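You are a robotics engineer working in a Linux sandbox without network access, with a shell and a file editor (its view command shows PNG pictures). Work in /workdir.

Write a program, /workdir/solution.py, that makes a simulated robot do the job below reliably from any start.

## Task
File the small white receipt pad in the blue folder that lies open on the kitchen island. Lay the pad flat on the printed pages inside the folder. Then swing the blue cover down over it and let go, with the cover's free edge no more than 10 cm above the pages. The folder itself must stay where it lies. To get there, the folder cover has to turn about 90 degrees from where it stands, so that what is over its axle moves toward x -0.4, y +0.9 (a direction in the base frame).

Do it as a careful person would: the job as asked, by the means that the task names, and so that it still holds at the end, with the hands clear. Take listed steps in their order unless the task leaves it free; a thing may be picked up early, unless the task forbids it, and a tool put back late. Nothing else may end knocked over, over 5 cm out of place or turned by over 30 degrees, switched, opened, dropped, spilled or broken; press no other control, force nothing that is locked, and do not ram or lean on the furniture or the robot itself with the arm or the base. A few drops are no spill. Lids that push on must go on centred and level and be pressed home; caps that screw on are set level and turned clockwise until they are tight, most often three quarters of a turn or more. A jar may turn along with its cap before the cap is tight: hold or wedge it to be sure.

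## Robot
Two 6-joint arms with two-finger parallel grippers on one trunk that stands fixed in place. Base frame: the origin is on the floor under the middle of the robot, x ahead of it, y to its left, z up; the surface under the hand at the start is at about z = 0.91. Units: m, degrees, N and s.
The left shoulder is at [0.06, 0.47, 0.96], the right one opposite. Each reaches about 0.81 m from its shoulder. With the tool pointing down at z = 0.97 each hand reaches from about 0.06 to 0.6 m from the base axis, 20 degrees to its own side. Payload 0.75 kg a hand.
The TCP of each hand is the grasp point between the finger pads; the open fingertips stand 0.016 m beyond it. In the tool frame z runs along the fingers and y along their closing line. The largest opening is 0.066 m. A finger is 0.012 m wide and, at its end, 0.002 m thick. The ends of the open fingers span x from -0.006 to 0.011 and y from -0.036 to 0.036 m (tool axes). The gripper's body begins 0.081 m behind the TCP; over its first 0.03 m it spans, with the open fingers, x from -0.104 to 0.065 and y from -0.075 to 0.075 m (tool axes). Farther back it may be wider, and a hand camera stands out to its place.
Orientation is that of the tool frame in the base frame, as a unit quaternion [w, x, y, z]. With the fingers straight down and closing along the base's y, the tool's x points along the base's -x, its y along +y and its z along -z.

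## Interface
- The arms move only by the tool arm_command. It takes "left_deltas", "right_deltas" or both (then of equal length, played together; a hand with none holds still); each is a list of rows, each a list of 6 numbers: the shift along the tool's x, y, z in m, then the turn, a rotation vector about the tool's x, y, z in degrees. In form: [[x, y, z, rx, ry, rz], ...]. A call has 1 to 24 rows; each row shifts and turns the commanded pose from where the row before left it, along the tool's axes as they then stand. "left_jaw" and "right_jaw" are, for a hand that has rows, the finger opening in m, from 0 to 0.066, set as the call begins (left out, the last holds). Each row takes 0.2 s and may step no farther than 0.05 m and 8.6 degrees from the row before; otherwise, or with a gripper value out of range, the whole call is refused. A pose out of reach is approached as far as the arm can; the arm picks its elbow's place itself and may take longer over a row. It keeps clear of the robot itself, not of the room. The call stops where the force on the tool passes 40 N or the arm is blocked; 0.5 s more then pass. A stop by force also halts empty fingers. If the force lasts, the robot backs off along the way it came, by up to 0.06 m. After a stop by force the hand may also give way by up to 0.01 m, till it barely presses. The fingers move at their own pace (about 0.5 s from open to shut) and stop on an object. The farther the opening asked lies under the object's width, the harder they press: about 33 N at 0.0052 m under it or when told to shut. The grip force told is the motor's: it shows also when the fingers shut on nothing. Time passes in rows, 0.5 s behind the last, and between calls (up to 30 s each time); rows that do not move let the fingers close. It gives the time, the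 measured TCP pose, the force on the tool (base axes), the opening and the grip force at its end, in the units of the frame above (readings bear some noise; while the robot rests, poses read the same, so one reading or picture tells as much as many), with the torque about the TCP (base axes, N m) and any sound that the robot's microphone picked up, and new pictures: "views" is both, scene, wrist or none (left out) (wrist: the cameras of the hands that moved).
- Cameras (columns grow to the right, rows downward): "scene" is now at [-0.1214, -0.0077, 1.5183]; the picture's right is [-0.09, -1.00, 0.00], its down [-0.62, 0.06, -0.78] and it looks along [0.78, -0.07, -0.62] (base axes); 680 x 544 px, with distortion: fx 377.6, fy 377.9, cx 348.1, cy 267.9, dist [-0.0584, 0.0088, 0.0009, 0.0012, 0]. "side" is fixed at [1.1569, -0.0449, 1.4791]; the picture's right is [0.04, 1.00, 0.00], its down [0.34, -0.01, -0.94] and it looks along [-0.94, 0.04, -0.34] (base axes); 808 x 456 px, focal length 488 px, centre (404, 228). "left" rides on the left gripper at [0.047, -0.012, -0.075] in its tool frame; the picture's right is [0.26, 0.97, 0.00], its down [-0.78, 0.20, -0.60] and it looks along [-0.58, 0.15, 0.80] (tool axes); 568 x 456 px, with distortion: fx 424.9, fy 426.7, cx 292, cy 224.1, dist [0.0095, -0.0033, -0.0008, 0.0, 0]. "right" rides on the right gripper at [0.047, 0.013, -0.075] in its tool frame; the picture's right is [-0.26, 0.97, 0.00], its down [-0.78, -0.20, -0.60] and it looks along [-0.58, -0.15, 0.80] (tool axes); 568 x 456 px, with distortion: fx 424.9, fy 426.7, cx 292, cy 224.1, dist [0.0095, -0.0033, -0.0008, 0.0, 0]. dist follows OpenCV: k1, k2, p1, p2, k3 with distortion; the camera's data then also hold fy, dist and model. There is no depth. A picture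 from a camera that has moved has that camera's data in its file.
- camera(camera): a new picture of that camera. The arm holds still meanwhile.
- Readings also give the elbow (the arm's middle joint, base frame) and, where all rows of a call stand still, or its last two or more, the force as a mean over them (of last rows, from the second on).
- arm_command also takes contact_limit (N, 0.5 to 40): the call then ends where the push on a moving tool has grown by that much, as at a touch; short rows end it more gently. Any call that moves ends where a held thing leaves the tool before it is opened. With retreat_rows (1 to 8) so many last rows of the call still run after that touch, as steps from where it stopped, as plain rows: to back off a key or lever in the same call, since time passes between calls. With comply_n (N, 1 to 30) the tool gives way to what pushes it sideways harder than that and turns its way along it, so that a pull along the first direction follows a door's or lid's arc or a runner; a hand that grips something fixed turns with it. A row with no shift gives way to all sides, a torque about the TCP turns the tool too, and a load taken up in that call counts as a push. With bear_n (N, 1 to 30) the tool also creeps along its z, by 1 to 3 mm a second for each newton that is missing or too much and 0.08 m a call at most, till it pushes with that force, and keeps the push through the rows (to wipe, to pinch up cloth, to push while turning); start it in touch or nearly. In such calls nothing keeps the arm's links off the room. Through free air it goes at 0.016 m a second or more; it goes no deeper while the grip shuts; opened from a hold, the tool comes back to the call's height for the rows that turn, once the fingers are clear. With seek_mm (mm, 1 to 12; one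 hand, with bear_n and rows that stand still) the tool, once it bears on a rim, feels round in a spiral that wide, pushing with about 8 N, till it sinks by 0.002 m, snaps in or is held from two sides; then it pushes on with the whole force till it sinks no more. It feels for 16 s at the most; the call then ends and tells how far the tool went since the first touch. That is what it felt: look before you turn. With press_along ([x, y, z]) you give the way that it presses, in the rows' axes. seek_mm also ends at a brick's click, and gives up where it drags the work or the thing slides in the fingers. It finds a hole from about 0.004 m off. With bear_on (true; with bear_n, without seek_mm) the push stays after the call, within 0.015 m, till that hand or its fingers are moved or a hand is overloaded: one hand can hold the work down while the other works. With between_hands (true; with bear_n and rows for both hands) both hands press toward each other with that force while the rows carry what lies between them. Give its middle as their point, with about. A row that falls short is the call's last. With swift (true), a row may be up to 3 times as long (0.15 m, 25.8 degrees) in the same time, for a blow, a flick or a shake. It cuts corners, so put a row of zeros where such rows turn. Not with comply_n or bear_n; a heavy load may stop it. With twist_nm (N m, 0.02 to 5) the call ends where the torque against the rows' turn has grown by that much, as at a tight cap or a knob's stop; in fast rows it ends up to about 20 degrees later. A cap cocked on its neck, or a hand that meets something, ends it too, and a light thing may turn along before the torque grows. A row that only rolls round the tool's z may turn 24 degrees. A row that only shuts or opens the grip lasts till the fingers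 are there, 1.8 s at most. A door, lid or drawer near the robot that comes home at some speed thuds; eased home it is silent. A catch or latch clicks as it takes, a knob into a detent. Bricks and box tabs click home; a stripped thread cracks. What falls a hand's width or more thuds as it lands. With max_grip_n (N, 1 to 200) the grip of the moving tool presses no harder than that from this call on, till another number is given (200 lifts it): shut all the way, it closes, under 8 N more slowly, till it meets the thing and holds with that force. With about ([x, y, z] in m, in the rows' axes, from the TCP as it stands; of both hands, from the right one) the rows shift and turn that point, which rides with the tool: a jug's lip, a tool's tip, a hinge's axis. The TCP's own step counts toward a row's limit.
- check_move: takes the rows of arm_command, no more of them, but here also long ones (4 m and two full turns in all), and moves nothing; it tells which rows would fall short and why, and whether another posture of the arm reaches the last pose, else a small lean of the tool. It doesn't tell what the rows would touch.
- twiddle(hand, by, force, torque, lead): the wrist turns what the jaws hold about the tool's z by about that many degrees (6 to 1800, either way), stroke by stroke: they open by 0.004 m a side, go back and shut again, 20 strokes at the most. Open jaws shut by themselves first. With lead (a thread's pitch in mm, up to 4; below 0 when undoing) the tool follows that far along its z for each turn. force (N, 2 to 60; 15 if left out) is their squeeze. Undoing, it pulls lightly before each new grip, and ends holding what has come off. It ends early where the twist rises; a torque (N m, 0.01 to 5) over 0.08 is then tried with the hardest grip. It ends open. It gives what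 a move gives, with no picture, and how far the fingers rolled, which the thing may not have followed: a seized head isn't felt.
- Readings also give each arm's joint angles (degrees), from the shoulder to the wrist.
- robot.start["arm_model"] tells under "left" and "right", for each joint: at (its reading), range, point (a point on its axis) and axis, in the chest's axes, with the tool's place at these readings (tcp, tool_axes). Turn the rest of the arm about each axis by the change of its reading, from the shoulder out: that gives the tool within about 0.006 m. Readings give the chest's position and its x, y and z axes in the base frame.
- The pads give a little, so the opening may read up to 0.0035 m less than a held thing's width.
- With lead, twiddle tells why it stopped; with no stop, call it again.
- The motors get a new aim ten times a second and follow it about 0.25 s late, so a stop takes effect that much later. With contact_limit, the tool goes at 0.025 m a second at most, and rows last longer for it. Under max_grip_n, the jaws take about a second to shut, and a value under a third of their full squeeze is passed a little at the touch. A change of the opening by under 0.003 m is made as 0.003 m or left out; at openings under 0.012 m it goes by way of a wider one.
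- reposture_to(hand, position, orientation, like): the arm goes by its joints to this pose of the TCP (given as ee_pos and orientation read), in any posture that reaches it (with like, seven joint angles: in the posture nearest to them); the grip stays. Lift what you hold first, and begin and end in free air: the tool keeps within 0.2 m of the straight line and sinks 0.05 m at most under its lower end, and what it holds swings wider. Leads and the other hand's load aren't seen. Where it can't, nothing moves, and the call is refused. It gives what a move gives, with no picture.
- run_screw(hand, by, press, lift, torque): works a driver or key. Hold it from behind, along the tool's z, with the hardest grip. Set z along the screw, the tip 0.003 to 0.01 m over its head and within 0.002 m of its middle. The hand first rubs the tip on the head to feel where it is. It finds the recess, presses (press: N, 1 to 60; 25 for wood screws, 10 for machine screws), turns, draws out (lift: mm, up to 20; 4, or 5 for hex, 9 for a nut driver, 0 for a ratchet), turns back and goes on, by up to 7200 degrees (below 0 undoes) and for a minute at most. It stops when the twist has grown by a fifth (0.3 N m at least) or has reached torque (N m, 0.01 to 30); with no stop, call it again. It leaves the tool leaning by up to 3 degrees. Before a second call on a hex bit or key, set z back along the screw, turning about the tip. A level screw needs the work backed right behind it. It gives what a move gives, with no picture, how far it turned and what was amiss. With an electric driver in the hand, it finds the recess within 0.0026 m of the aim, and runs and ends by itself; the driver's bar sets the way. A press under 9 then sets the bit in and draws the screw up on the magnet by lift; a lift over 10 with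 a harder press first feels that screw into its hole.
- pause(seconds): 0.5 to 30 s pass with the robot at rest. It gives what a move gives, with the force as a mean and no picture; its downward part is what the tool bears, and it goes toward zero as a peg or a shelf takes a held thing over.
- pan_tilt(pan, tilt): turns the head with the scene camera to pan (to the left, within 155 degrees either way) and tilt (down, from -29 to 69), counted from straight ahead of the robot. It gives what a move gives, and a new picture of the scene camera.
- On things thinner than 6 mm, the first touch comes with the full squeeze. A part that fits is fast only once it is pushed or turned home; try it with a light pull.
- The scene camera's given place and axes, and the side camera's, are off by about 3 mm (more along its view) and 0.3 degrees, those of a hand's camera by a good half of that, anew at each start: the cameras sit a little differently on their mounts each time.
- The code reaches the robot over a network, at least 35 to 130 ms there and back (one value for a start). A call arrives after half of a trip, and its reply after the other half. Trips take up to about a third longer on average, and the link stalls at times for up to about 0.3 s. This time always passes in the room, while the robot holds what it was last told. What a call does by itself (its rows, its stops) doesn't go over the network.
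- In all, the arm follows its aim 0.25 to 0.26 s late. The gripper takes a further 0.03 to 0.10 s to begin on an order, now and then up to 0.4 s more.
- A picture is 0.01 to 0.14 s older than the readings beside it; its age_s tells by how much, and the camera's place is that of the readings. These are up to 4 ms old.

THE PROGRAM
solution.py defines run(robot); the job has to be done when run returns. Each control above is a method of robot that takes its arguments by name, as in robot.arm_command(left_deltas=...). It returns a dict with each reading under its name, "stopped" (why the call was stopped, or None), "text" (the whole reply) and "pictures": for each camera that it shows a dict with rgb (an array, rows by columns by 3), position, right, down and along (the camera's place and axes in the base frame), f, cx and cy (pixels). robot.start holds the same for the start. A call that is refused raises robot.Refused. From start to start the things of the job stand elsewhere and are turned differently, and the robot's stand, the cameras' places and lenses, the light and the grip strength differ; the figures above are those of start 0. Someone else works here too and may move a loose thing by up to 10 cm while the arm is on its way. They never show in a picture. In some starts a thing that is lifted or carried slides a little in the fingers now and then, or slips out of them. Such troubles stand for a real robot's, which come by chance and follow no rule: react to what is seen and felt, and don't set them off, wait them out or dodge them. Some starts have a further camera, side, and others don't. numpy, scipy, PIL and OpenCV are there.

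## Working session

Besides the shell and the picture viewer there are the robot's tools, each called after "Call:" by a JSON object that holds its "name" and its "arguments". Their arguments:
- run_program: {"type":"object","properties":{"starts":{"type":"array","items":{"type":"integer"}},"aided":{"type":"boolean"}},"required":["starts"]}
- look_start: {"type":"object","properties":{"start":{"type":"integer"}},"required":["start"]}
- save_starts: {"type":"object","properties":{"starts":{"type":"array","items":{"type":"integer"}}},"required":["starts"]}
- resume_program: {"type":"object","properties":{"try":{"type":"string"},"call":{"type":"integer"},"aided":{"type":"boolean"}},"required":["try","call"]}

Start 0 reads:
time_s: 0.0
left_ee_pos: [0.3007, 0.4706, 1.1573]
left_orientation: [-0.004, 0.0, 1.0, -0.001]
left_wrist_force: [0.8, -0.3, 0.3]
left_torque: [0.0, 0.06, 0.01]
left_finger_gap: 0.066
left_gripper_force: 0.0
left_joint angles: [-0.2, -19.2, 0.0, 90.9, 0.1, 108.8, -0.2]
left_elbow: [0.0169, 0.47, 1.2631]
right_ee_pos: [0.3004, -0.4697, 1.1573]
right_orientation: [-0.004, 0.0, 1.0, 0.001]
right_wrist_force: [0.0, -0.2, 0.6]
right_torque: [0.01, 0.01, 0.03]
right_finger_gap: 0.066
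right_gripper_force: 0.1
right_joint angles: [0.0, -19.3, 0.0, 91.0, 0.1, 108.8, -0.1]
right_elbow: [0.017, -0.4701, 1.263]
chest position: [-0.0, 0.0001, 0.96]
chest axes: [[1.0, 0.0, 0.0], [0.0, 1.0, 0.0], [0.0, 0.0, 1.0]]
head pan, tilt: [-5.1, 38.6]
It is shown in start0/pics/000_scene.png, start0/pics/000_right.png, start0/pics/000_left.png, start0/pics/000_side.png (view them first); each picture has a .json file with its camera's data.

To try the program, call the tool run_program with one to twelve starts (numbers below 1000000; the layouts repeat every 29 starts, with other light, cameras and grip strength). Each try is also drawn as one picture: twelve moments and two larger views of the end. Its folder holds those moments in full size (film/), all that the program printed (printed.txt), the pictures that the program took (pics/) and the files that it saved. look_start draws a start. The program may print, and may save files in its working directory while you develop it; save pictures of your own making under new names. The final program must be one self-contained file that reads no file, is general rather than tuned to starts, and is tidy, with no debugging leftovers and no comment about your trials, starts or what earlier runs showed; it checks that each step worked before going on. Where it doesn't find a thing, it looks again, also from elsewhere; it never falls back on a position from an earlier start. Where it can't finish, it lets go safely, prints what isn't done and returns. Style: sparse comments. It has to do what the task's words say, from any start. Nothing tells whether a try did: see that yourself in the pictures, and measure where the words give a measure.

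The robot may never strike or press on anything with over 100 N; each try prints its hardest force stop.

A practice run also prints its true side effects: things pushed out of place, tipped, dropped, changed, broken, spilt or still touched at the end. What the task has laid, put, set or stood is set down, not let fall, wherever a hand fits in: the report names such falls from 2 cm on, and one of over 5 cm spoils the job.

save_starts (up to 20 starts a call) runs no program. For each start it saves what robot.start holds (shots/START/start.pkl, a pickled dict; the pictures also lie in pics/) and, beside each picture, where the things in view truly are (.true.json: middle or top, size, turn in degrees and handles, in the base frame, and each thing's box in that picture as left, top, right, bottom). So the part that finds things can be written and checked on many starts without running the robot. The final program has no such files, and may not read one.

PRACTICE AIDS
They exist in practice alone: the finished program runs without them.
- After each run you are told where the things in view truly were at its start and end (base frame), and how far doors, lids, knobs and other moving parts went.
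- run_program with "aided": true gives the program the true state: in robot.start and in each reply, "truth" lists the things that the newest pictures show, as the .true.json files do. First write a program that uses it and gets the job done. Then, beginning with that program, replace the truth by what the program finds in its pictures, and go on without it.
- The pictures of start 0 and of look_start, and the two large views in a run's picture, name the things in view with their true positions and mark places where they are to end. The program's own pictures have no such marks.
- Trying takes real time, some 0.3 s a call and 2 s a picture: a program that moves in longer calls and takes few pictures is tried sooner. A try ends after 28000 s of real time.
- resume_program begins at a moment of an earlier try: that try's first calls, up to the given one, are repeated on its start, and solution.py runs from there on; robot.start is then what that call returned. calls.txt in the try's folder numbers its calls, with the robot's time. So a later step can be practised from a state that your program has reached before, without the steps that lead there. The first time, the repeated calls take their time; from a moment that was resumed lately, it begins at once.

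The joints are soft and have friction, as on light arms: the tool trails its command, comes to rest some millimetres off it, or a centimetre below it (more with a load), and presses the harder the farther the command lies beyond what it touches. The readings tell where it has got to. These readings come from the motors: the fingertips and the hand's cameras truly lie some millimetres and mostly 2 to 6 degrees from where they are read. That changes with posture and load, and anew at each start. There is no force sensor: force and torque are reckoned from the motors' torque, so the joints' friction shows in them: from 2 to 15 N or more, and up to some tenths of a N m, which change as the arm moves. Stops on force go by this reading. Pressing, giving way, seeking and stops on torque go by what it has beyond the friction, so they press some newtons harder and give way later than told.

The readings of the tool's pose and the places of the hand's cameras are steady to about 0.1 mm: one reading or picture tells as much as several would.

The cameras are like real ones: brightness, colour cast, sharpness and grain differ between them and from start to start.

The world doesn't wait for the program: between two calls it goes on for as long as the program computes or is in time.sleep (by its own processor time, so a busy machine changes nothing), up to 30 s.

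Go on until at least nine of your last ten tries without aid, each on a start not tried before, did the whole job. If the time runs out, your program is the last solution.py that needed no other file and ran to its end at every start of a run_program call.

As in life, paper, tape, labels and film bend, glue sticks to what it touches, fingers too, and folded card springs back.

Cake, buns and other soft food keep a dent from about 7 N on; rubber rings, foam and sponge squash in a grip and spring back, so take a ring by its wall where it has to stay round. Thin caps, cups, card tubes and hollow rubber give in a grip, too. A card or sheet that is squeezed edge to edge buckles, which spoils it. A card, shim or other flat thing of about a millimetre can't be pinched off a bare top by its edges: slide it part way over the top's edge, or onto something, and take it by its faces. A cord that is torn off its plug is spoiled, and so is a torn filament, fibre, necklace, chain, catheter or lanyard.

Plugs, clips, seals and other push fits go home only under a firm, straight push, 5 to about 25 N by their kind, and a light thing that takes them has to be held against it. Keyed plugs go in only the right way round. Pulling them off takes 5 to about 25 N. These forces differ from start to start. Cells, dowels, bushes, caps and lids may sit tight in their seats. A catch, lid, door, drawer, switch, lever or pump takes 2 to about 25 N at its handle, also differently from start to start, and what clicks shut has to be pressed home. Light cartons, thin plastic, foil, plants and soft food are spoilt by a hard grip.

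```bash
cd /workdir; ls -laR . | head -50; for f in start0/pics/*.json; do echo $f; cat $f; echo; done; nproc; python3 -c "import cv2, scipy, numpy; print(cv2.__version__, scipy.__version__, numpy.__version__)"
```

```text
.:
total 16
drwxr-xr-x  4 agent agent 4096 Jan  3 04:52 .
drwxr-xr-x 22 root  root  4096 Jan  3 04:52 ..
drwxr-xr-x  2 agent agent 4096 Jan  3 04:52 pics
drwxr-xr-x  3 agent agent 4096 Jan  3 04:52 start0

./pics:
total 8
drwxr-xr-x 2 agent agent 4096 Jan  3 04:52 .
drwxr-xr-x 4 agent agent 4096 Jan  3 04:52 ..

./start0:
total 12
drwxr-xr-x 3 agent agent 4096 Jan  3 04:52 .
drwxr-xr-x 4 agent agent 4096 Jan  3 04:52 ..
drwxr-xr-x 2 agent agent 4096 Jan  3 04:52 pics

./start0/pics:
total 2124
drwxr-xr-x 2 agent agent   4096 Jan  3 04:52 .
drwxr-xr-x 3 agent agent   4096 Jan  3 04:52 ..
-rw-r--r-- 1 agent agent    275 Jan  1  1970 000_left.json
-rw-r--r-- 1 agent agent 423121 Jan  1  1970 000_left.png
-rw-r--r-- 1 agent agent    276 Jan  1  1970 000_right.json
-rw-r--r-- 1 agent agent 443210 Jan  1  1970 000_right.png
-rw-r--r-- 1 agent agent    279 Jan  1  1970 000_scene.json
-rw-r--r-- 1 agent agent 637013 Jan  1  1970 000_scene.png
-rw-r--r-- 1 agent agent    195 Jan  1  1970 000_side.json
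-rw-r--r-- 1 agent agent 635535 Jan  1  1970 000_side.png
start0/pics/000_left.json
{"position": [0.2547, 0.4582, 1.2325], "right": [-0.2557, 0.9668, -0.0006], "down": [0.7803, 0.2067, 0.5902], "along": [0.5708, 0.1504, -0.8073], "f": 424.9, "cx": 292.0, "cy": 224.1, "fy": 426.7, "dist": [0.0095, -0.0033, -0.0008, 0.0, 0], "model": "radial", "age_s": 0.024}
start0/pics/000_right.json
{"position": [0.2543, -0.4582, 1.2334], "right": [0.2553, 0.9669, -0.0016], "down": [0.7805, -0.2051, 0.5905], "along": [0.5706, -0.1521, -0.8071], "f": 424.9, "cx": 292.0, "cy": 224.1, "fy": 426.7, "dist": [0.0095, -0.0033, -0.0008, 0.0, 0], "model": "radial", "age_s": 0.05}
start0/pics/000_scene.json
{"position": [-0.1214, -0.0077, 1.5183], "right": [-0.0887, -0.9961, 0.0], "down": [-0.6214, 0.0553, -0.7815], "along": [0.7785, -0.0693, -0.6239], "f": 377.6, "cx": 348.1, "cy": 267.9, "fy": 377.9, "dist": [-0.0584, 0.0088, 0.0009, 0.0012, 0], "model": "radial", "age_s": 0.037}
start0/pics/000_side.json
{"position": [1.1569, -0.0449, 1.4791], "right": [0.04, 0.9992, 0.0], "down": [0.3354, -0.0134, -0.942], "along": [-0.9412, 0.0377, -0.3356], "f": 488.3, "cx": 404.0, "cy": 228.0, "age_s": 0.046}
2
4.12.0 1.16.1 2.3.5
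```

View /workdir/start0/pics/000_scene.png

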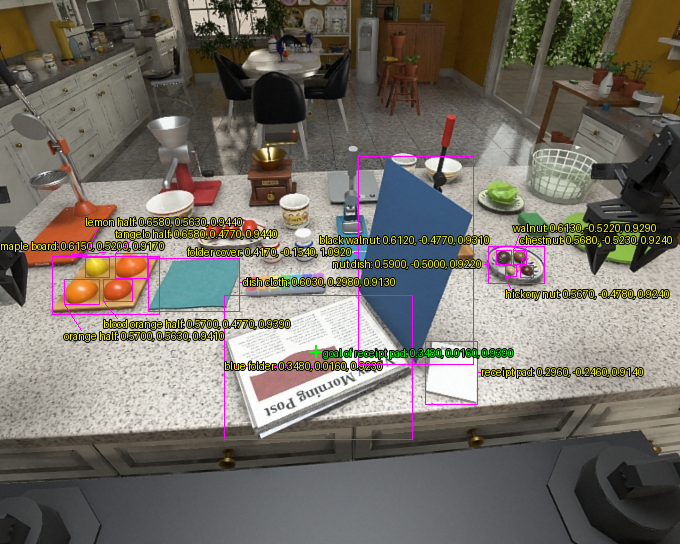

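View /workdir/start0/pics/000_right.png

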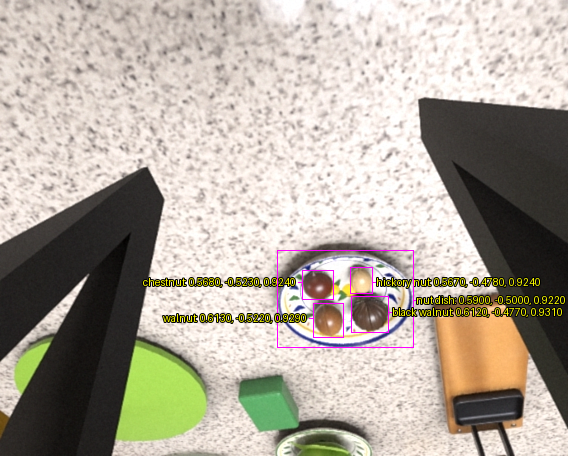

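View /workdir/start0/pics/000_left.png

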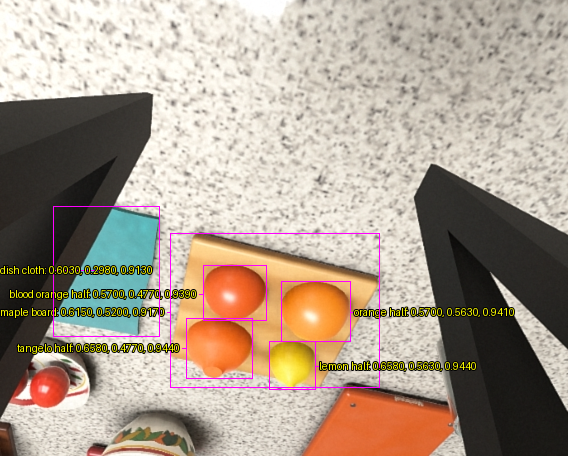

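View /workdir/start0/pics/000_side.png

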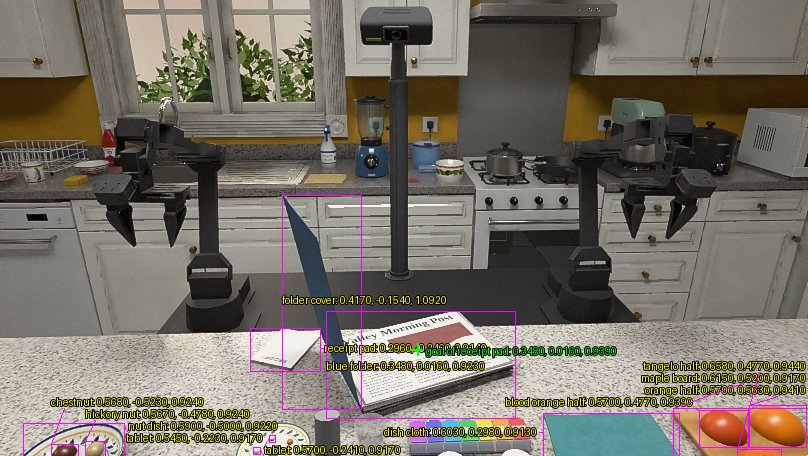

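Call:
{"name": "save_starts", "arguments": {"starts": [0,1,2,3,4,5,6,7,8,9,10,11,12,13,14,15,16,17,18,19]}}

```text
shots/0: start.pkl, pics/000_scene.true.json, pics/000_right.true.json, pics/000_left.true.json, pics/000_side.true.json
shots/1: start.pkl, pics/000_scene.true.json, pics/000_right.true.json, pics/000_left.true.json, pics/000_side.true.json
shots/2: start.pkl, pics/000_scene.true.json, pics/000_right.true.json, pics/000_left.true.json, pics/000_side.true.json
shots/3: start.pkl, pics/000_scene.true.json, pics/000_right.true.json, pics/000_left.true.json, pics/000_side.true.json
shots/4: start.pkl, pics/000_scene.true.json, pics/000_right.true.json, pics/000_left.true.json, pics/000_side.true.json
shots/5: start.pkl, pics/000_scene.true.json, pics/000_right.true.json, pics/000_left.true.json, pics/000_side.true.json
shots/6: start.pkl, pics/000_scene.true.json, pics/000_right.true.json, pics/000_left.true.json, pics/000_side.true.json
shots/7: start.pkl, pics/000_scene.true.json, pics/000_right.true.json, pics/000_left.true.json, pics/000_side.true.json
shots/8: start.pkl, pics/000_scene.true.json, pics/000_right.true.json, pics/000_left.true.json, pics/000_side.true.json
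shots/9: start.pkl, pics/000_scene.true.json, pics/000_right.true.json, pics/000_left.true.json, pics/000_side.true.json
shots/10: start.pkl, pics/000_scene.true.json, pics/000_right.true.json, pics/000_left.true.json, pics/000_side.true.json
shots/11: start.pkl, pics/000_scene.true.json, pics/000_right.true.json, pics/000_left.true.json, pics/000_side.true.json
shots/12: start.pkl, pics/000_scene.true.json, pics/000_right.true.json, pics/000_left.true.json, pics/000_side.true.json
shots/13: start.pkl, pics/000_scene.true.json, pics/000_right.true.json, pics/000_left.true.json, pics/000_side.true.json
shots/14: start.pkl, pics/000_scene.true.json, pics/000_right.true.json, pics/000_left.true.json, pics/000_side.true.json
shots/15: start.pkl, pics/000_scene.true.json, pics/000_right.true.json, pics/000_left.true.json, pics/000_side.true.json
shots/16: start.pkl, pics/000_scene.true.json, pics/000_right.true.json, pics/000_left.true.json, pics/000_side.true.json
shots/17: start.pkl, pics/000_scene.true.json, pics/000_right.true.json, pics/000_left.true.json, pics/000_side.true.json
shots/18: start.pkl, pics/000_scene.true.json, pics/000_right.true.json, pics/000_left.true.json, pics/000_side.true.json
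shots/19: start.pkl, pics/000_scene.true.json, pics/000_right.true.json, pics/000_left.true.json, pics/000_side.true.json
```

```bash
cd /workdir; ls -R shots | head -30; cat shots/0/pics/*scene.true.json
```

```text
shots:
0
1
10
11
12
13
14
15
16
17
18
19
2
3
4
5
6
7
8
9

shots/0:
pics
start.pkl

shots/0/pics:
000_left.json
000_left.png
000_left.true.json
{"time_s": 0.0, "things": [{"name": "receipt pad", "centre": [0.296, -0.246, 0.914], "size": [0.09, 0.12, 0.008], "yaw": -110.0, "tilt": 0, "foot_top_z": [0.91, 0.918], "box": [425, 341, 477, 404]}, {"name": "blue folder", "centre": [0.348, 0.016, 0.923], "size": [0.3, 0.22, 0.026], "yaw": 112.0, "tilt": 0, "foot_top_z": [0.91, 0.936], "box": [224, 295, 412, 439]}, {"name": "folder cover", "centre": [0.417, -0.154, 1.092], "handles": [[0.426, -0.179, 1.239]], "moves": "turns", "axis": [0.93, 0.37, 0.0], "pivot": [0.406, -0.129, 0.938], "now": 100.0, "shut_open": [0.0, 170.0], "box": [358, 156, 473, 364]}, {"name": "blood orange half", "centre": [0.57, 0.477, 0.939], "size": [0.064, 0.064, 0.03], "yaw": -90.0, "tilt": 0, "foot_top_z": [0.924, 0.954], "box": [103, 279, 132, 301]}, {"name": "hickory nut", "centre": [0.567, -0.478, 0.924], "size": [0.023, 0.03, 0.021], "yaw": -90.0, "tilt": 0, "foot_top_z": [0.914, 0.935], "box": [505, 265, 516, 276]}, {"name": "orange half", "centre": [0.57, 0.563, 0.941], "size": [0.072, 0.072, 0.034], "yaw": -90.0, "tilt": 0, "foot_top_z": [0.924, 0.958], "box": [64, 279, 99, 304]}, {"name": "chestnut", "centre": [0.568, -0.523, 0.924], "size": [0.033, 0.034, 0.02], "yaw": -90.0, "tilt": 0, "foot_top_z": [0.914, 0.933], "box": [520, 265, 533, 277]}, {"name": "nut dish", "centre": [0.59, -0.5, 0.922], "size": [0.129, 0.129, 0.025], "yaw": -90.0, "tilt": 0, "foot_top_z": [0.91, 0.935],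 "box": [488, 246, 544, 283]}, {"name": "black walnut", "centre": [0.612, -0.477, 0.931], "size": [0.038, 0.039, 0.033], "yaw": -90.0, "tilt": 0, "foot_top_z": [0.914, 0.947], "box": [496, 250, 511, 264]}, {"name": "walnut", "centre": [0.613, -0.522, 0.929], "size": [0.032, 0.038, 0.03], "yaw": -90.0, "tilt": 0, "foot_top_z": [0.914, 0.944], "box": [513, 250, 526, 264]}, {"name": "maple board", "centre": [0.615, 0.52, 0.917], "size": [0.19, 0.19, 0.014], "yaw": -90.0, "tilt": 0, "foot_top_z": [0.91, 0.924], "box": [52, 256, 159, 314]}, {"name": "tangelo half", "centre": [0.658, 0.477, 0.944], "size": [0.076, 0.076, 0.041], "yaw": -90.0, "tilt": 0, "foot_top_z": [0.924, 0.965], "box": [115, 253, 147, 278]}, {"name": "dish cloth", "centre": [0.603, 0.298, 0.913], "corners": [[0.692, 0.384, 0.913], [0.514, 0.391, 0.913], [0.509, 0.214, 0.913], [0.686, 0.207, 0.913]], "top_z": 0.914, "own_corners": [[0.514, 0.391, 0.913], [0.509, 0.214, 0.913], [0.686, 0.207, 0.913], [0.692, 0.384, 0.913]], "lies_open": 1.0, "box": [148, 258, 239, 311]}, {"name": "tablet", "centre": [0.545, -0.223, 0.917], "size": [0.01, 0.01, 0.006], "yaw": -90.0, "tilt": 0, "foot_top_z": [0.914, 0.919]}, {"name": "tablet", "centre": [0.57, -0.241, 0.917], "size": [0.01, 0.01, 0.006], "yaw": -90.0, "tilt": 0, "foot_top_z": [0.914, 0.919]}, {"name": "lemon half", "centre": [0.658, 0.563, 0.944], "size": [0.054, 0.054, 0.04], "yaw": -90.0, "tilt": 0, "foot_top_z": [0.924, 0.964], "box": [85, 257, 109, 277]}]}
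```

Call:
{"name": "save_starts", "arguments": {"starts": [20,21,22,23,24,25,26,27,28,29,30,31,32,33,34,35,36,37,38,39]}}

```text
shots/20: start.pkl, pics/000_scene.true.json, pics/000_right.true.json, pics/000_left.true.json, pics/000_side.true.json
shots/21: start.pkl, pics/000_scene.true.json, pics/000_right.true.json, pics/000_left.true.json, pics/000_side.true.json
shots/22: start.pkl, pics/000_scene.true.json, pics/000_right.true.json, pics/000_left.true.json, pics/000_side.true.json
shots/23: start.pkl, pics/000_scene.true.json, pics/000_right.true.json, pics/000_left.true.json, pics/000_side.true.json
shots/24: start.pkl, pics/000_scene.true.json, pics/000_right.true.json, pics/000_left.true.json, pics/000_side.true.json
shots/25: start.pkl, pics/000_scene.true.json, pics/000_right.true.json, pics/000_left.true.json, pics/000_side.true.json
shots/26: start.pkl, pics/000_scene.true.json, pics/000_right.true.json, pics/000_left.true.json, pics/000_side.true.json
shots/27: start.pkl, pics/000_scene.true.json, pics/000_right.true.json, pics/000_left.true.json, pics/000_side.true.json
shots/28: start.pkl, pics/000_scene.true.json, pics/000_right.true.json, pics/000_left.true.json, pics/000_side.true.json
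shots/29: start.pkl, pics/000_scene.true.json, pics/000_right.true.json, pics/000_left.true.json, pics/000_side.true.json
shots/30: start.pkl, pics/000_scene.true.json, pics/000_right.true.json, pics/000_left.true.json, pics/000_side.true.json
shots/31: start.pkl, pics/000_scene.true.json, pics/000_right.true.json, pics/000_left.true.json, pics/000_side.true.json
shots/32: start.pkl, pics/000_scene.true.json, pics/000_right.true.json, pics/000_left.true.json, pics/000_side.true.json
shots/33: start.pkl, pics/000_scene.true.json, pics/000_right.true.json, pics/000_left.true.json, pics/000_side.true.json
shots/34: start.pkl, pics/000_scene.true.json, pics/000_right.true.json, pics/000_left.true.json, pics/000_side.true.json
shots/35: start.pkl, pics/000_scene.true.json, pics/000_right.true.json, pics/000_left.true.json, pics/000_side.true.json
shots/36: start.pkl, pics/000_scene.true.json, pics/000_right.true.json, pics/000_left.true.json, pics/000_side.true.json
shots/37: start.pkl, pics/000_scene.true.json, pics/000_right.true.json, pics/000_left.true.json, pics/000_side.true.json
shots/38: start.pkl, pics/000_scene.true.json, pics/000_right.true.json, pics/000_left.true.json, pics/000_side.true.json
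shots/39: start.pkl, pics/000_scene.true.json, pics/000_right.true.json, pics/000_left.true.json, pics/000_side.true.json
```

```bash
cd /workdir; cat > tab.py <<'E'
import json,glob,pickle,os,sys
for s in sorted(int(x) for x in os.listdir('shots')):
    th={}
    for f in glob.glob(f'shots/{s}/pics/*.true.json'):
        for t in json.load(open(f))['things']: th[t['name']]=t
    p,f,c=th.get('receipt pad'),th['blue folder'],th['folder cover']
    d=pickle.load(open(f'shots/{s}/start.pkl','rb'))
    print(s,'pad',p and (p['centre'],p['size'],p['yaw']),'fold',f['centre'],f['size'],f['yaw'],'cov',c['pivot'],c['axis'],c['now'],c['handles'][0],'side' in d['pictures'])
print(d.keys()); print(d['text']); print(d['arm_model'])
E
python3 tab.py
```

```text
0 pad ([0.296, -0.246, 0.914], [0.09, 0.12, 0.008], -110.0) fold [0.348, 0.016, 0.923] [0.3, 0.22, 0.026] 112.0 cov [0.406, -0.129, 0.938] [0.93, 0.37, 0.0] 100.0 [0.426, -0.179, 1.239] True
1 pad ([0.489, -0.279, 0.914], [0.09, 0.12, 0.008], 16.0) fold [0.47, 0.034, 0.923] [0.3, 0.22, 0.026] 84.0 cov [0.452, -0.121, 0.938] [0.99, -0.11, 0.0] 100.0 [0.446, -0.175, 1.239] True
2 pad ([0.471, -0.215, 0.914], [0.09, 0.12, 0.008], 69.0) fold [0.44, 0.082, 0.923] [0.3, 0.22, 0.026] -78.0 cov [0.408, 0.235, 0.938] [-0.98, -0.21, 0.0] 100.0 [0.396, 0.288, 1.239] True
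3 pad ([0.363, -0.34, 0.914], [0.09, 0.12, 0.008], 10.0) fold [0.429, 0.03, 0.923] [0.3, 0.22, 0.026] -90.0 cov [0.428, 0.186, 0.938] [-1.0, -0.01, 0.0] 100.0 [0.428, 0.24, 1.239] True
4 pad ([0.47, -0.214, 0.914], [0.09, 0.12, 0.008], -86.0) fold [0.484, 0.101, 0.923] [0.3, 0.22, 0.026] -69.0 cov [0.428, 0.247, 0.938] [-0.93, -0.36, 0.0] 100.0 [0.408, 0.297, 1.239] True
5 pad ([0.351, -0.302, 0.914], [0.09, 0.12, 0.008], -116.0) fold [0.439, -0.011, 0.923] [0.3, 0.22, 0.026] -100.0 cov [0.465, 0.143, 0.938] [-0.99, 0.17, 0.0] 100.0 [0.474, 0.196, 1.239] True
6 pad ([0.515, -0.242, 0.914], [0.09, 0.12, 0.008], -76.0) fold [0.49, 0.05, 0.923] [0.3, 0.22, 0.026] -103.0 cov [0.526, 0.202, 0.938] [-0.97, 0.23, 0.0] 100.0 [0.538, 0.254, 1.239] True
7 pad ([0.549, -0.232, 0.914], [0.09, 0.12, 0.008], -126.0) fold [0.589, 0.176, 0.923] [0.3, 0.22, 0.026] 2.0 cov [0.433, 0.171, 0.938] [0.03, -1.0, 0.0] 100.0 [0.379, 0.169, 1.239] True
8 pad ([0.51, -0.344, 0.914], [0.09, 0.12, 0.008], 142.0) fold [0.468, 0.088, 0.923] [0.3, 0.22, 0.026] -85.0 cov [0.455, 0.243, 0.938] [-1.0, -0.08, 0.0] 100.0 [0.45, 0.297, 1.239] True
9 pad ([0.445, -0.264, 0.914], [0.09, 0.12, 0.008], -155.0) fold [0.334, 0.1, 0.923] [0.3, 0.22, 0.026] -112.0 cov [0.392, 0.245, 0.938] [-0.93, 0.37, 0.0] 100.0 [0.412, 0.295, 1.239] True
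10 pad ([0.39, -0.267, 0.914], [0.09, 0.12, 0.008], 76.0) fold [0.412, 0.076, 0.923] [0.3, 0.22, 0.026] 80.0 cov [0.385, -0.078, 0.938] [0.98, -0.18, 0.0] 100.0 [0.375, -0.131, 1.239] True
11 pad ([0.586, -0.263, 0.914], [0.09, 0.12, 0.008], -98.0) fold [0.521, 0.005, 0.923] [0.3, 0.22, 0.026] -92.0 cov [0.525, 0.161, 0.938] [-1.0, 0.03, 0.0] 100.0 [0.526, 0.215, 1.239] True
12 pad ([0.351, -0.195, 0.914], [0.09, 0.12, 0.008], 126.0) fold [0.352, 0.09, 0.923] [0.3, 0.22, 0.026] 78.0 cov [0.32, -0.063, 0.938] [0.98, -0.21, 0.0] 100.0 [0.308, -0.116, 1.239] True
13 pad ([0.387, -0.34, 0.914], [0.09, 0.12, 0.008], -79.0) fold [0.388, 0.096, 0.923] [0.3, 0.22, 0.026] -97.0 cov [0.407, 0.251, 0.938] [-0.99, 0.12, 0.0] 100.0 [0.414, 0.305, 1.239] True
14 pad ([0.387, -0.265, 0.914], [0.09, 0.12, 0.008], 2.0) fold [0.383, 0.183, 0.923] [0.3, 0.22, 0.026] 105.0 cov [0.423, 0.032, 0.938] [0.97, 0.25, 0.0] 100.0 [0.436, -0.02, 1.239] True
15 pad ([0.353, -0.29, 0.914], [0.09, 0.12, 0.008], 65.0) fold [0.366, 0.022, 0.923] [0.3, 0.22, 0.026] -84.0 cov [0.349, 0.177, 0.938] [-0.99, -0.11, 0.0] 100.0 [0.344, 0.231, 1.239] True
16 pad ([0.415, -0.25, 0.914], [0.09, 0.12, 0.008], -24.0) fold [0.344, 0.172, 0.923] [0.3, 0.22, 0.026] -174.0 cov [0.499, 0.188, 0.938] [-0.1, 0.99, 0.0] 100.0 [0.553, 0.194, 1.239] True
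17 pad ([0.465, -0.363, 0.914], [0.09, 0.12, 0.008], 91.0) fold [0.42, 0.036, 0.923] [0.3, 0.22, 0.026] -91.0 cov [0.423, 0.192, 0.938] [-1.0, 0.02, 0.0] 100.0 [0.424, 0.246, 1.239] True
18 pad ([0.326, -0.206, 0.914], [0.09, 0.12, 0.008], -23.0) fold [0.342, 0.119, 0.923] [0.3, 0.22, 0.026] -172.0 cov [0.496, 0.141, 0.938] [-0.14, 0.99, 0.0] 100.0 [0.55, 0.148, 1.239] True
19 pad ([0.513, -0.261, 0.914], [0.09, 0.12, 0.008], -86.0) fold [0.462, 0.165, 0.923] [0.3, 0.22, 0.026] -89.0 cov [0.459, 0.321, 0.938] [-1.0, -0.02, 0.0] 100.0 [0.458, 0.375, 1.239] True
20 pad ([0.422, -0.31, 0.914], [0.09, 0.12, 0.008], 115.0) fold [0.399, 0.135, 0.923] [0.3, 0.22, 0.026] -94.0 cov [0.41, 0.291, 0.938] [-1.0, 0.07, 0.0] 100.0 [0.414, 0.345, 1.239] True
21 pad ([0.555, -0.375, 0.914], [0.09, 0.12, 0.008], 86.0) fold [0.504, -0.128, 0.923] [0.3, 0.22, 0.026] -74.0 cov [0.46, 0.022, 0.938] [-0.96, -0.28, 0.0] 100.0 [0.445, 0.074, 1.239] True
22 pad ([0.565, -0.253, 0.914], [0.09, 0.12, 0.008], -119.0) fold [0.52, 0.077, 0.923] [0.3, 0.22, 0.026] -99.0 cov [0.543, 0.231, 0.938] [-0.99, 0.15, 0.0] 100.0 [0.551, 0.285, 1.239] True
23 pad ([0.438, -0.167, 0.914], [0.09, 0.12, 0.008], -83.0) fold [0.34, 0.13, 0.923] [0.3, 0.22, 0.026] 70.0 cov [0.286, -0.016, 0.938] [0.94, -0.34, 0.0] 100.0 [0.268, -0.067, 1.239] True
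24 pad ([0.525, -0.236, 0.914], [0.09, 0.12, 0.008], -25.0) fold [0.515, 0.071, 0.923] [0.3, 0.22, 0.026] 1.0 cov [0.359, 0.069, 0.938] [0.02, -1.0, 0.0] 100.0 [0.305, 0.068, 1.239] True
25 pad ([0.534, -0.222, 0.914], [0.09, 0.12, 0.008], 74.0) fold [0.448, 0.043, 0.923] [0.3, 0.22, 0.026] -105.0 cov [0.489, 0.194, 0.938] [-0.97, 0.26, 0.0] 100.0 [0.503, 0.246, 1.239] True
26 pad ([0.41, -0.235, 0.914], [0.09, 0.12, 0.008], -83.0) fold [0.396, 0.088, 0.923] [0.3, 0.22, 0.026] -1.0 cov [0.24, 0.091, 0.938] [-0.02, -1.0, 0.0] 100.0 [0.186, 0.092, 1.239] True
27 pad ([0.472, -0.313, 0.914], [0.09, 0.12, 0.008], 96.0) fold [0.429, 0.027, 0.923] [0.3, 0.22, 0.026] 74.0 cov [0.387, -0.123, 0.938] [0.96, -0.27, 0.0] 100.0 [0.372, -0.175, 1.239] True
28 pad ([0.406, -0.289, 0.914], [0.09, 0.12, 0.008], -97.0) fold [0.422, -0.013, 0.923] [0.3, 0.22, 0.026] 91.0 cov [0.424, -0.169, 0.938] [1.0, 0.01, 0.0] 100.0 [0.425, -0.223, 1.239] True
29 pad ([0.296, -0.246, 0.914], [0.09, 0.12, 0.008], -110.0) fold [0.348, 0.016, 0.923] [0.3, 0.22, 0.026] 112.0 cov [0.406, -0.129, 0.938] [0.93, 0.37, 0.0] 100.0 [0.426, -0.179, 1.239] True
30 pad ([0.489, -0.279, 0.914], [0.09, 0.12, 0.008], 16.0) fold [0.47, 0.034, 0.923] [0.3, 0.22, 0.026] 84.0 cov [0.452, -0.121, 0.938] [0.99, -0.11, 0.0] 100.0 [0.446, -0.175, 1.239] True
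31 pad ([0.471, -0.215, 0.914], [0.09, 0.12, 0.008], 69.0) fold [0.44, 0.082, 0.923] [0.3, 0.22, 0.026] -78.0 cov [0.408, 0.235, 0.938] [-0.98, -0.21, 0.0] 100.0 [0.396, 0.288, 1.239] True
32 pad ([0.363, -0.34, 0.914], [0.09, 0.12, 0.008], 10.0) fold [0.429, 0.03, 0.923] [0.3, 0.22, 0.026] -90.0 cov [0.428, 0.186, 0.938] [-1.0, -0.01, 0.0] 100.0 [0.428, 0.24, 1.239] True
33 pad ([0.47, -0.214, 0.914], [0.09, 0.12, 0.008], -86.0) fold [0.484, 0.101, 0.923] [0.3, 0.22, 0.026] -69.0 cov [0.428, 0.247, 0.938] [-0.93, -0.36, 0.0] 100.0 [0.408, 0.297, 1.239] True
34 pad ([0.351, -0.302, 0.914], [0.09, 0.12, 0.008], -116.0) fold [0.439, -0.011, 0.923] [0.3, 0.22, 0.026] -100.0 cov [0.465, 0.143, 0.938] [-0.99, 0.17, 0.0] 100.0 [0.474, 0.196, 1.239] True
35 pad ([0.515, -0.242, 0.914], [0.09, 0.12, 0.008], -76.0) fold [0.49, 0.05, 0.923] [0.3, 0.22, 0.026] -103.0 cov [0.526, 0.202, 0.938] [-0.97, 0.23, 0.0] 100.0 [0.538, 0.254, 1.239] True
36 pad ([0.549, -0.232, 0.914], [0.09, 0.12, 0.008], -126.0) fold [0.589, 0.176, 0.923] [0.3, 0.22, 0.026] 2.0 cov [0.433, 0.171, 0.938] [0.03, -1.0, 0.0] 100.0 [0.379, 0.169, 1.239] True
37 pad ([0.51, -0.344, 0.914], [0.09, 0.12, 0.008], 142.0) fold [0.468, 0.088, 0.923] [0.3, 0.22, 0.026] -85.0 cov [0.455, 0.243, 0.938] [-1.0, -0.08, 0.0] 100.0 [0.45, 0.297, 1.239] True
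38 pad ([0.445, -0.264, 0.914], [0.09, 0.12, 0.008], -155.0) fold [0.334, 0.1, 0.923] [0.3, 0.22, 0.026] -112.0 cov [0.392, 0.245, 0.938] [-0.93, 0.37, 0.0] 100.0 [0.412, 0.295, 1.239] True
39 pad ([0.39, -0.267, 0.914], [0.09, 0.12, 0.008], 76.0) fold [0.412, 0.076, 0.923] [0.3, 0.22, 0.026] 80.0 cov [0.385, -0.078, 0.938] [0.98, -0.18, 0.0] 100.0 [0.375, -0.131, 1.239] True
dict_keys(['stopped', 'text', 'time_s', 'left_ee_pos', 'left_orientation', 'left_wrist_force', 'left_torque', 'left_finger_gap', 'left_gripper_force', 'left_joint angles', 'left_elbow', 'right_ee_pos', 'right_orientation', 'right_wrist_force', 'right_torque', 'right_finger_gap', 'right_gripper_force', 'right_joint angles', 'right_elbow', 'chest position', 'chest axes', 'head pan, tilt', 'pictures', 'arm_model'])
time_s: 0.0
left_ee_pos: [0.3002, 0.4696, 1.1577]
left_orientation: [-0.004, 0.0, 1.0, 0.001]
left_wrist_force: [-0.9, 0.2, 1.0]
left_torque: [0.0, 0.0, -0.03]
left_finger_gap: 0.0661
left_gripper_force: 0.0
left_joint angles: [0.2, -19.3, 0.0, 90.9, -0.1, 108.9, 0.1]
left_elbow: [0.017, 0.47, 1.263]
right_ee_pos: [0.3003, -0.47, 1.1577]
right_orientation: [-0.004, -0.001, 1.0, -0.001]
right_wrist_force: [-0.1, -0.4, 0.3]
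right_torque: [-0.03, -0.02, -0.01]
right_finger_gap: 0.0661
right_gripper_force: 0.0
right_joint angles: [0.0, -19.3, 0.0, 90.9, -0.1, 108.8, -0.2]
right_elbow: [0.017, -0.4701, 1.263]
chest position: [0.0002, -0.0001, 0.96]
chest axes: [[1.0, 0.0, 0.0], [0.0, 1.0, 0.0], [0.0, 0.0, 1.0]]
head pan, tilt: [-6.7, 35.3]
{'left': {'at': [0.17, -19.31, 0.0, 90.93, -0.11, 108.85, 0.1], 'range': [[-175.0, 175.0], [-104.0, 70.0], [0.0, 0.0], [2.0, 178.0], [-175.0, 175.0], [-105.0, 126.0], [-175.0, 175.0]], 'point': [[0.06, 0.47, -0.048], [0.06, 0.47, 0.0], [0.06, 0.47, 0.0], [0.017, 0.4701, 0.3028], [0.2068, 0.4696, 0.3659], [0.3017, 0.4693, 0.3974], [0.3008, 0.4695, 0.2927]], 'axis': [[0.0, 0.0, -1.0], [0.003, 1.0, 0.0], [0.0, 0.0, 0.0], [0.003, 1.0, 0.0], [-0.949, 0.0028, -0.3153], [0.0024, 1.0, 0.0019], [0.0083, -0.0019, 1.0]], 'slides': [False, False, False, False, False, False, False], 'tcp': [0.3001, 0.4697, 0.1977], 'tool_axes': [[-1.0, -0.0002, 0.0075], [-0.0002, 1.0, 0.0019], [-0.0075, 0.0019, -1.0]]}, 'right': {'at': [0.01, -19.27, 0.0, 90.87, -0.07, 108.83, -0.18], 'range': [[-175.0, 175.0], [-104.0, 70.0], [0.0, 0.0], [2.0, 178.0], [-175.0, 175.0], [-105.0, 126.0], [-175.0, 175.0]], 'point': [[0.06, -0.47, -0.0481], [0.06, -0.47, 0.0], [0.06, -0.47, 0.0], [0.0172, -0.47, 0.3028], [0.207, -0.47, 0.366], [0.3018, -0.4699, 0.3975], [0.3011, -0.4701, 0.2928]], 'axis': [[0.0, 0.0, 1.0], [-0.0002, 1.0, 0.0], [0.0, 0.0, 0.0], [-0.0002, 1.0, 0.0], [0.9489, 0.0002, 0.3157], [0.0002, 1.0, -0.0012], [-0.0074, -0.0012, -1.0]], 'slides': [False, False, False, False, False, False, False], 'tcp': [0.3004, -0.4702, 0.1978], 'tool_axes': [[-1.0, -0.0023, 0.0066], [-0.0023, 1.0, -0.0012], [-0.0066, -0.0012, -1.0]]}}
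```

```bash
cd /workdir; cat > mont.py <<'E'
import sys,cv2,numpy as np
def mont(files,out,cols=3,scale=1.0,crop=None):
    ims=[]
    for f in files:
        im=cv2.imread(f)
        if crop: im=im[crop[1]:crop[3],crop[0]:crop[2]]
        im=cv2.resize(im,None,fx=scale,fy=scale,interpolation=cv2.INTER_AREA if scale<1 else cv2.INTER_CUBIC)
        cv2.putText(im,f[-28:],(3,14),0,0.45,(0,255,255),1)
        ims.append(im)
    h=max(i.shape[0] for i in ims);w=max(i.shape[1] for i in ims)
    rows=(len(ims)+cols-1)//cols
    o=np.zeros((rows*h,cols*w,3),np.uint8)
    for k,i in enumerate(ims): o[k//cols*h:k//cols*h+i.shape[0],k%cols*w:k%cols*w+i.shape[1]]=i
    cv2.imwrite(out,o)
if __name__=='__main__':
    mont(sys.argv[4:],sys.argv[1],int(sys.argv[2]),float(sys.argv[3]))
E
python3 mont.py pics/m1.jpg 3 0.9 $(for i in 1 2 3 4 5 6 7 8 9; do echo shots/$i/pics/000_scene.png; done)
python3 mont.py pics/m2.jpg 3 0.9 $(for i in 10 12 16 18 21 23 24 26 28; do echo shots/$i/pics/000_scene.png; done)
```

```text
(no output)
```

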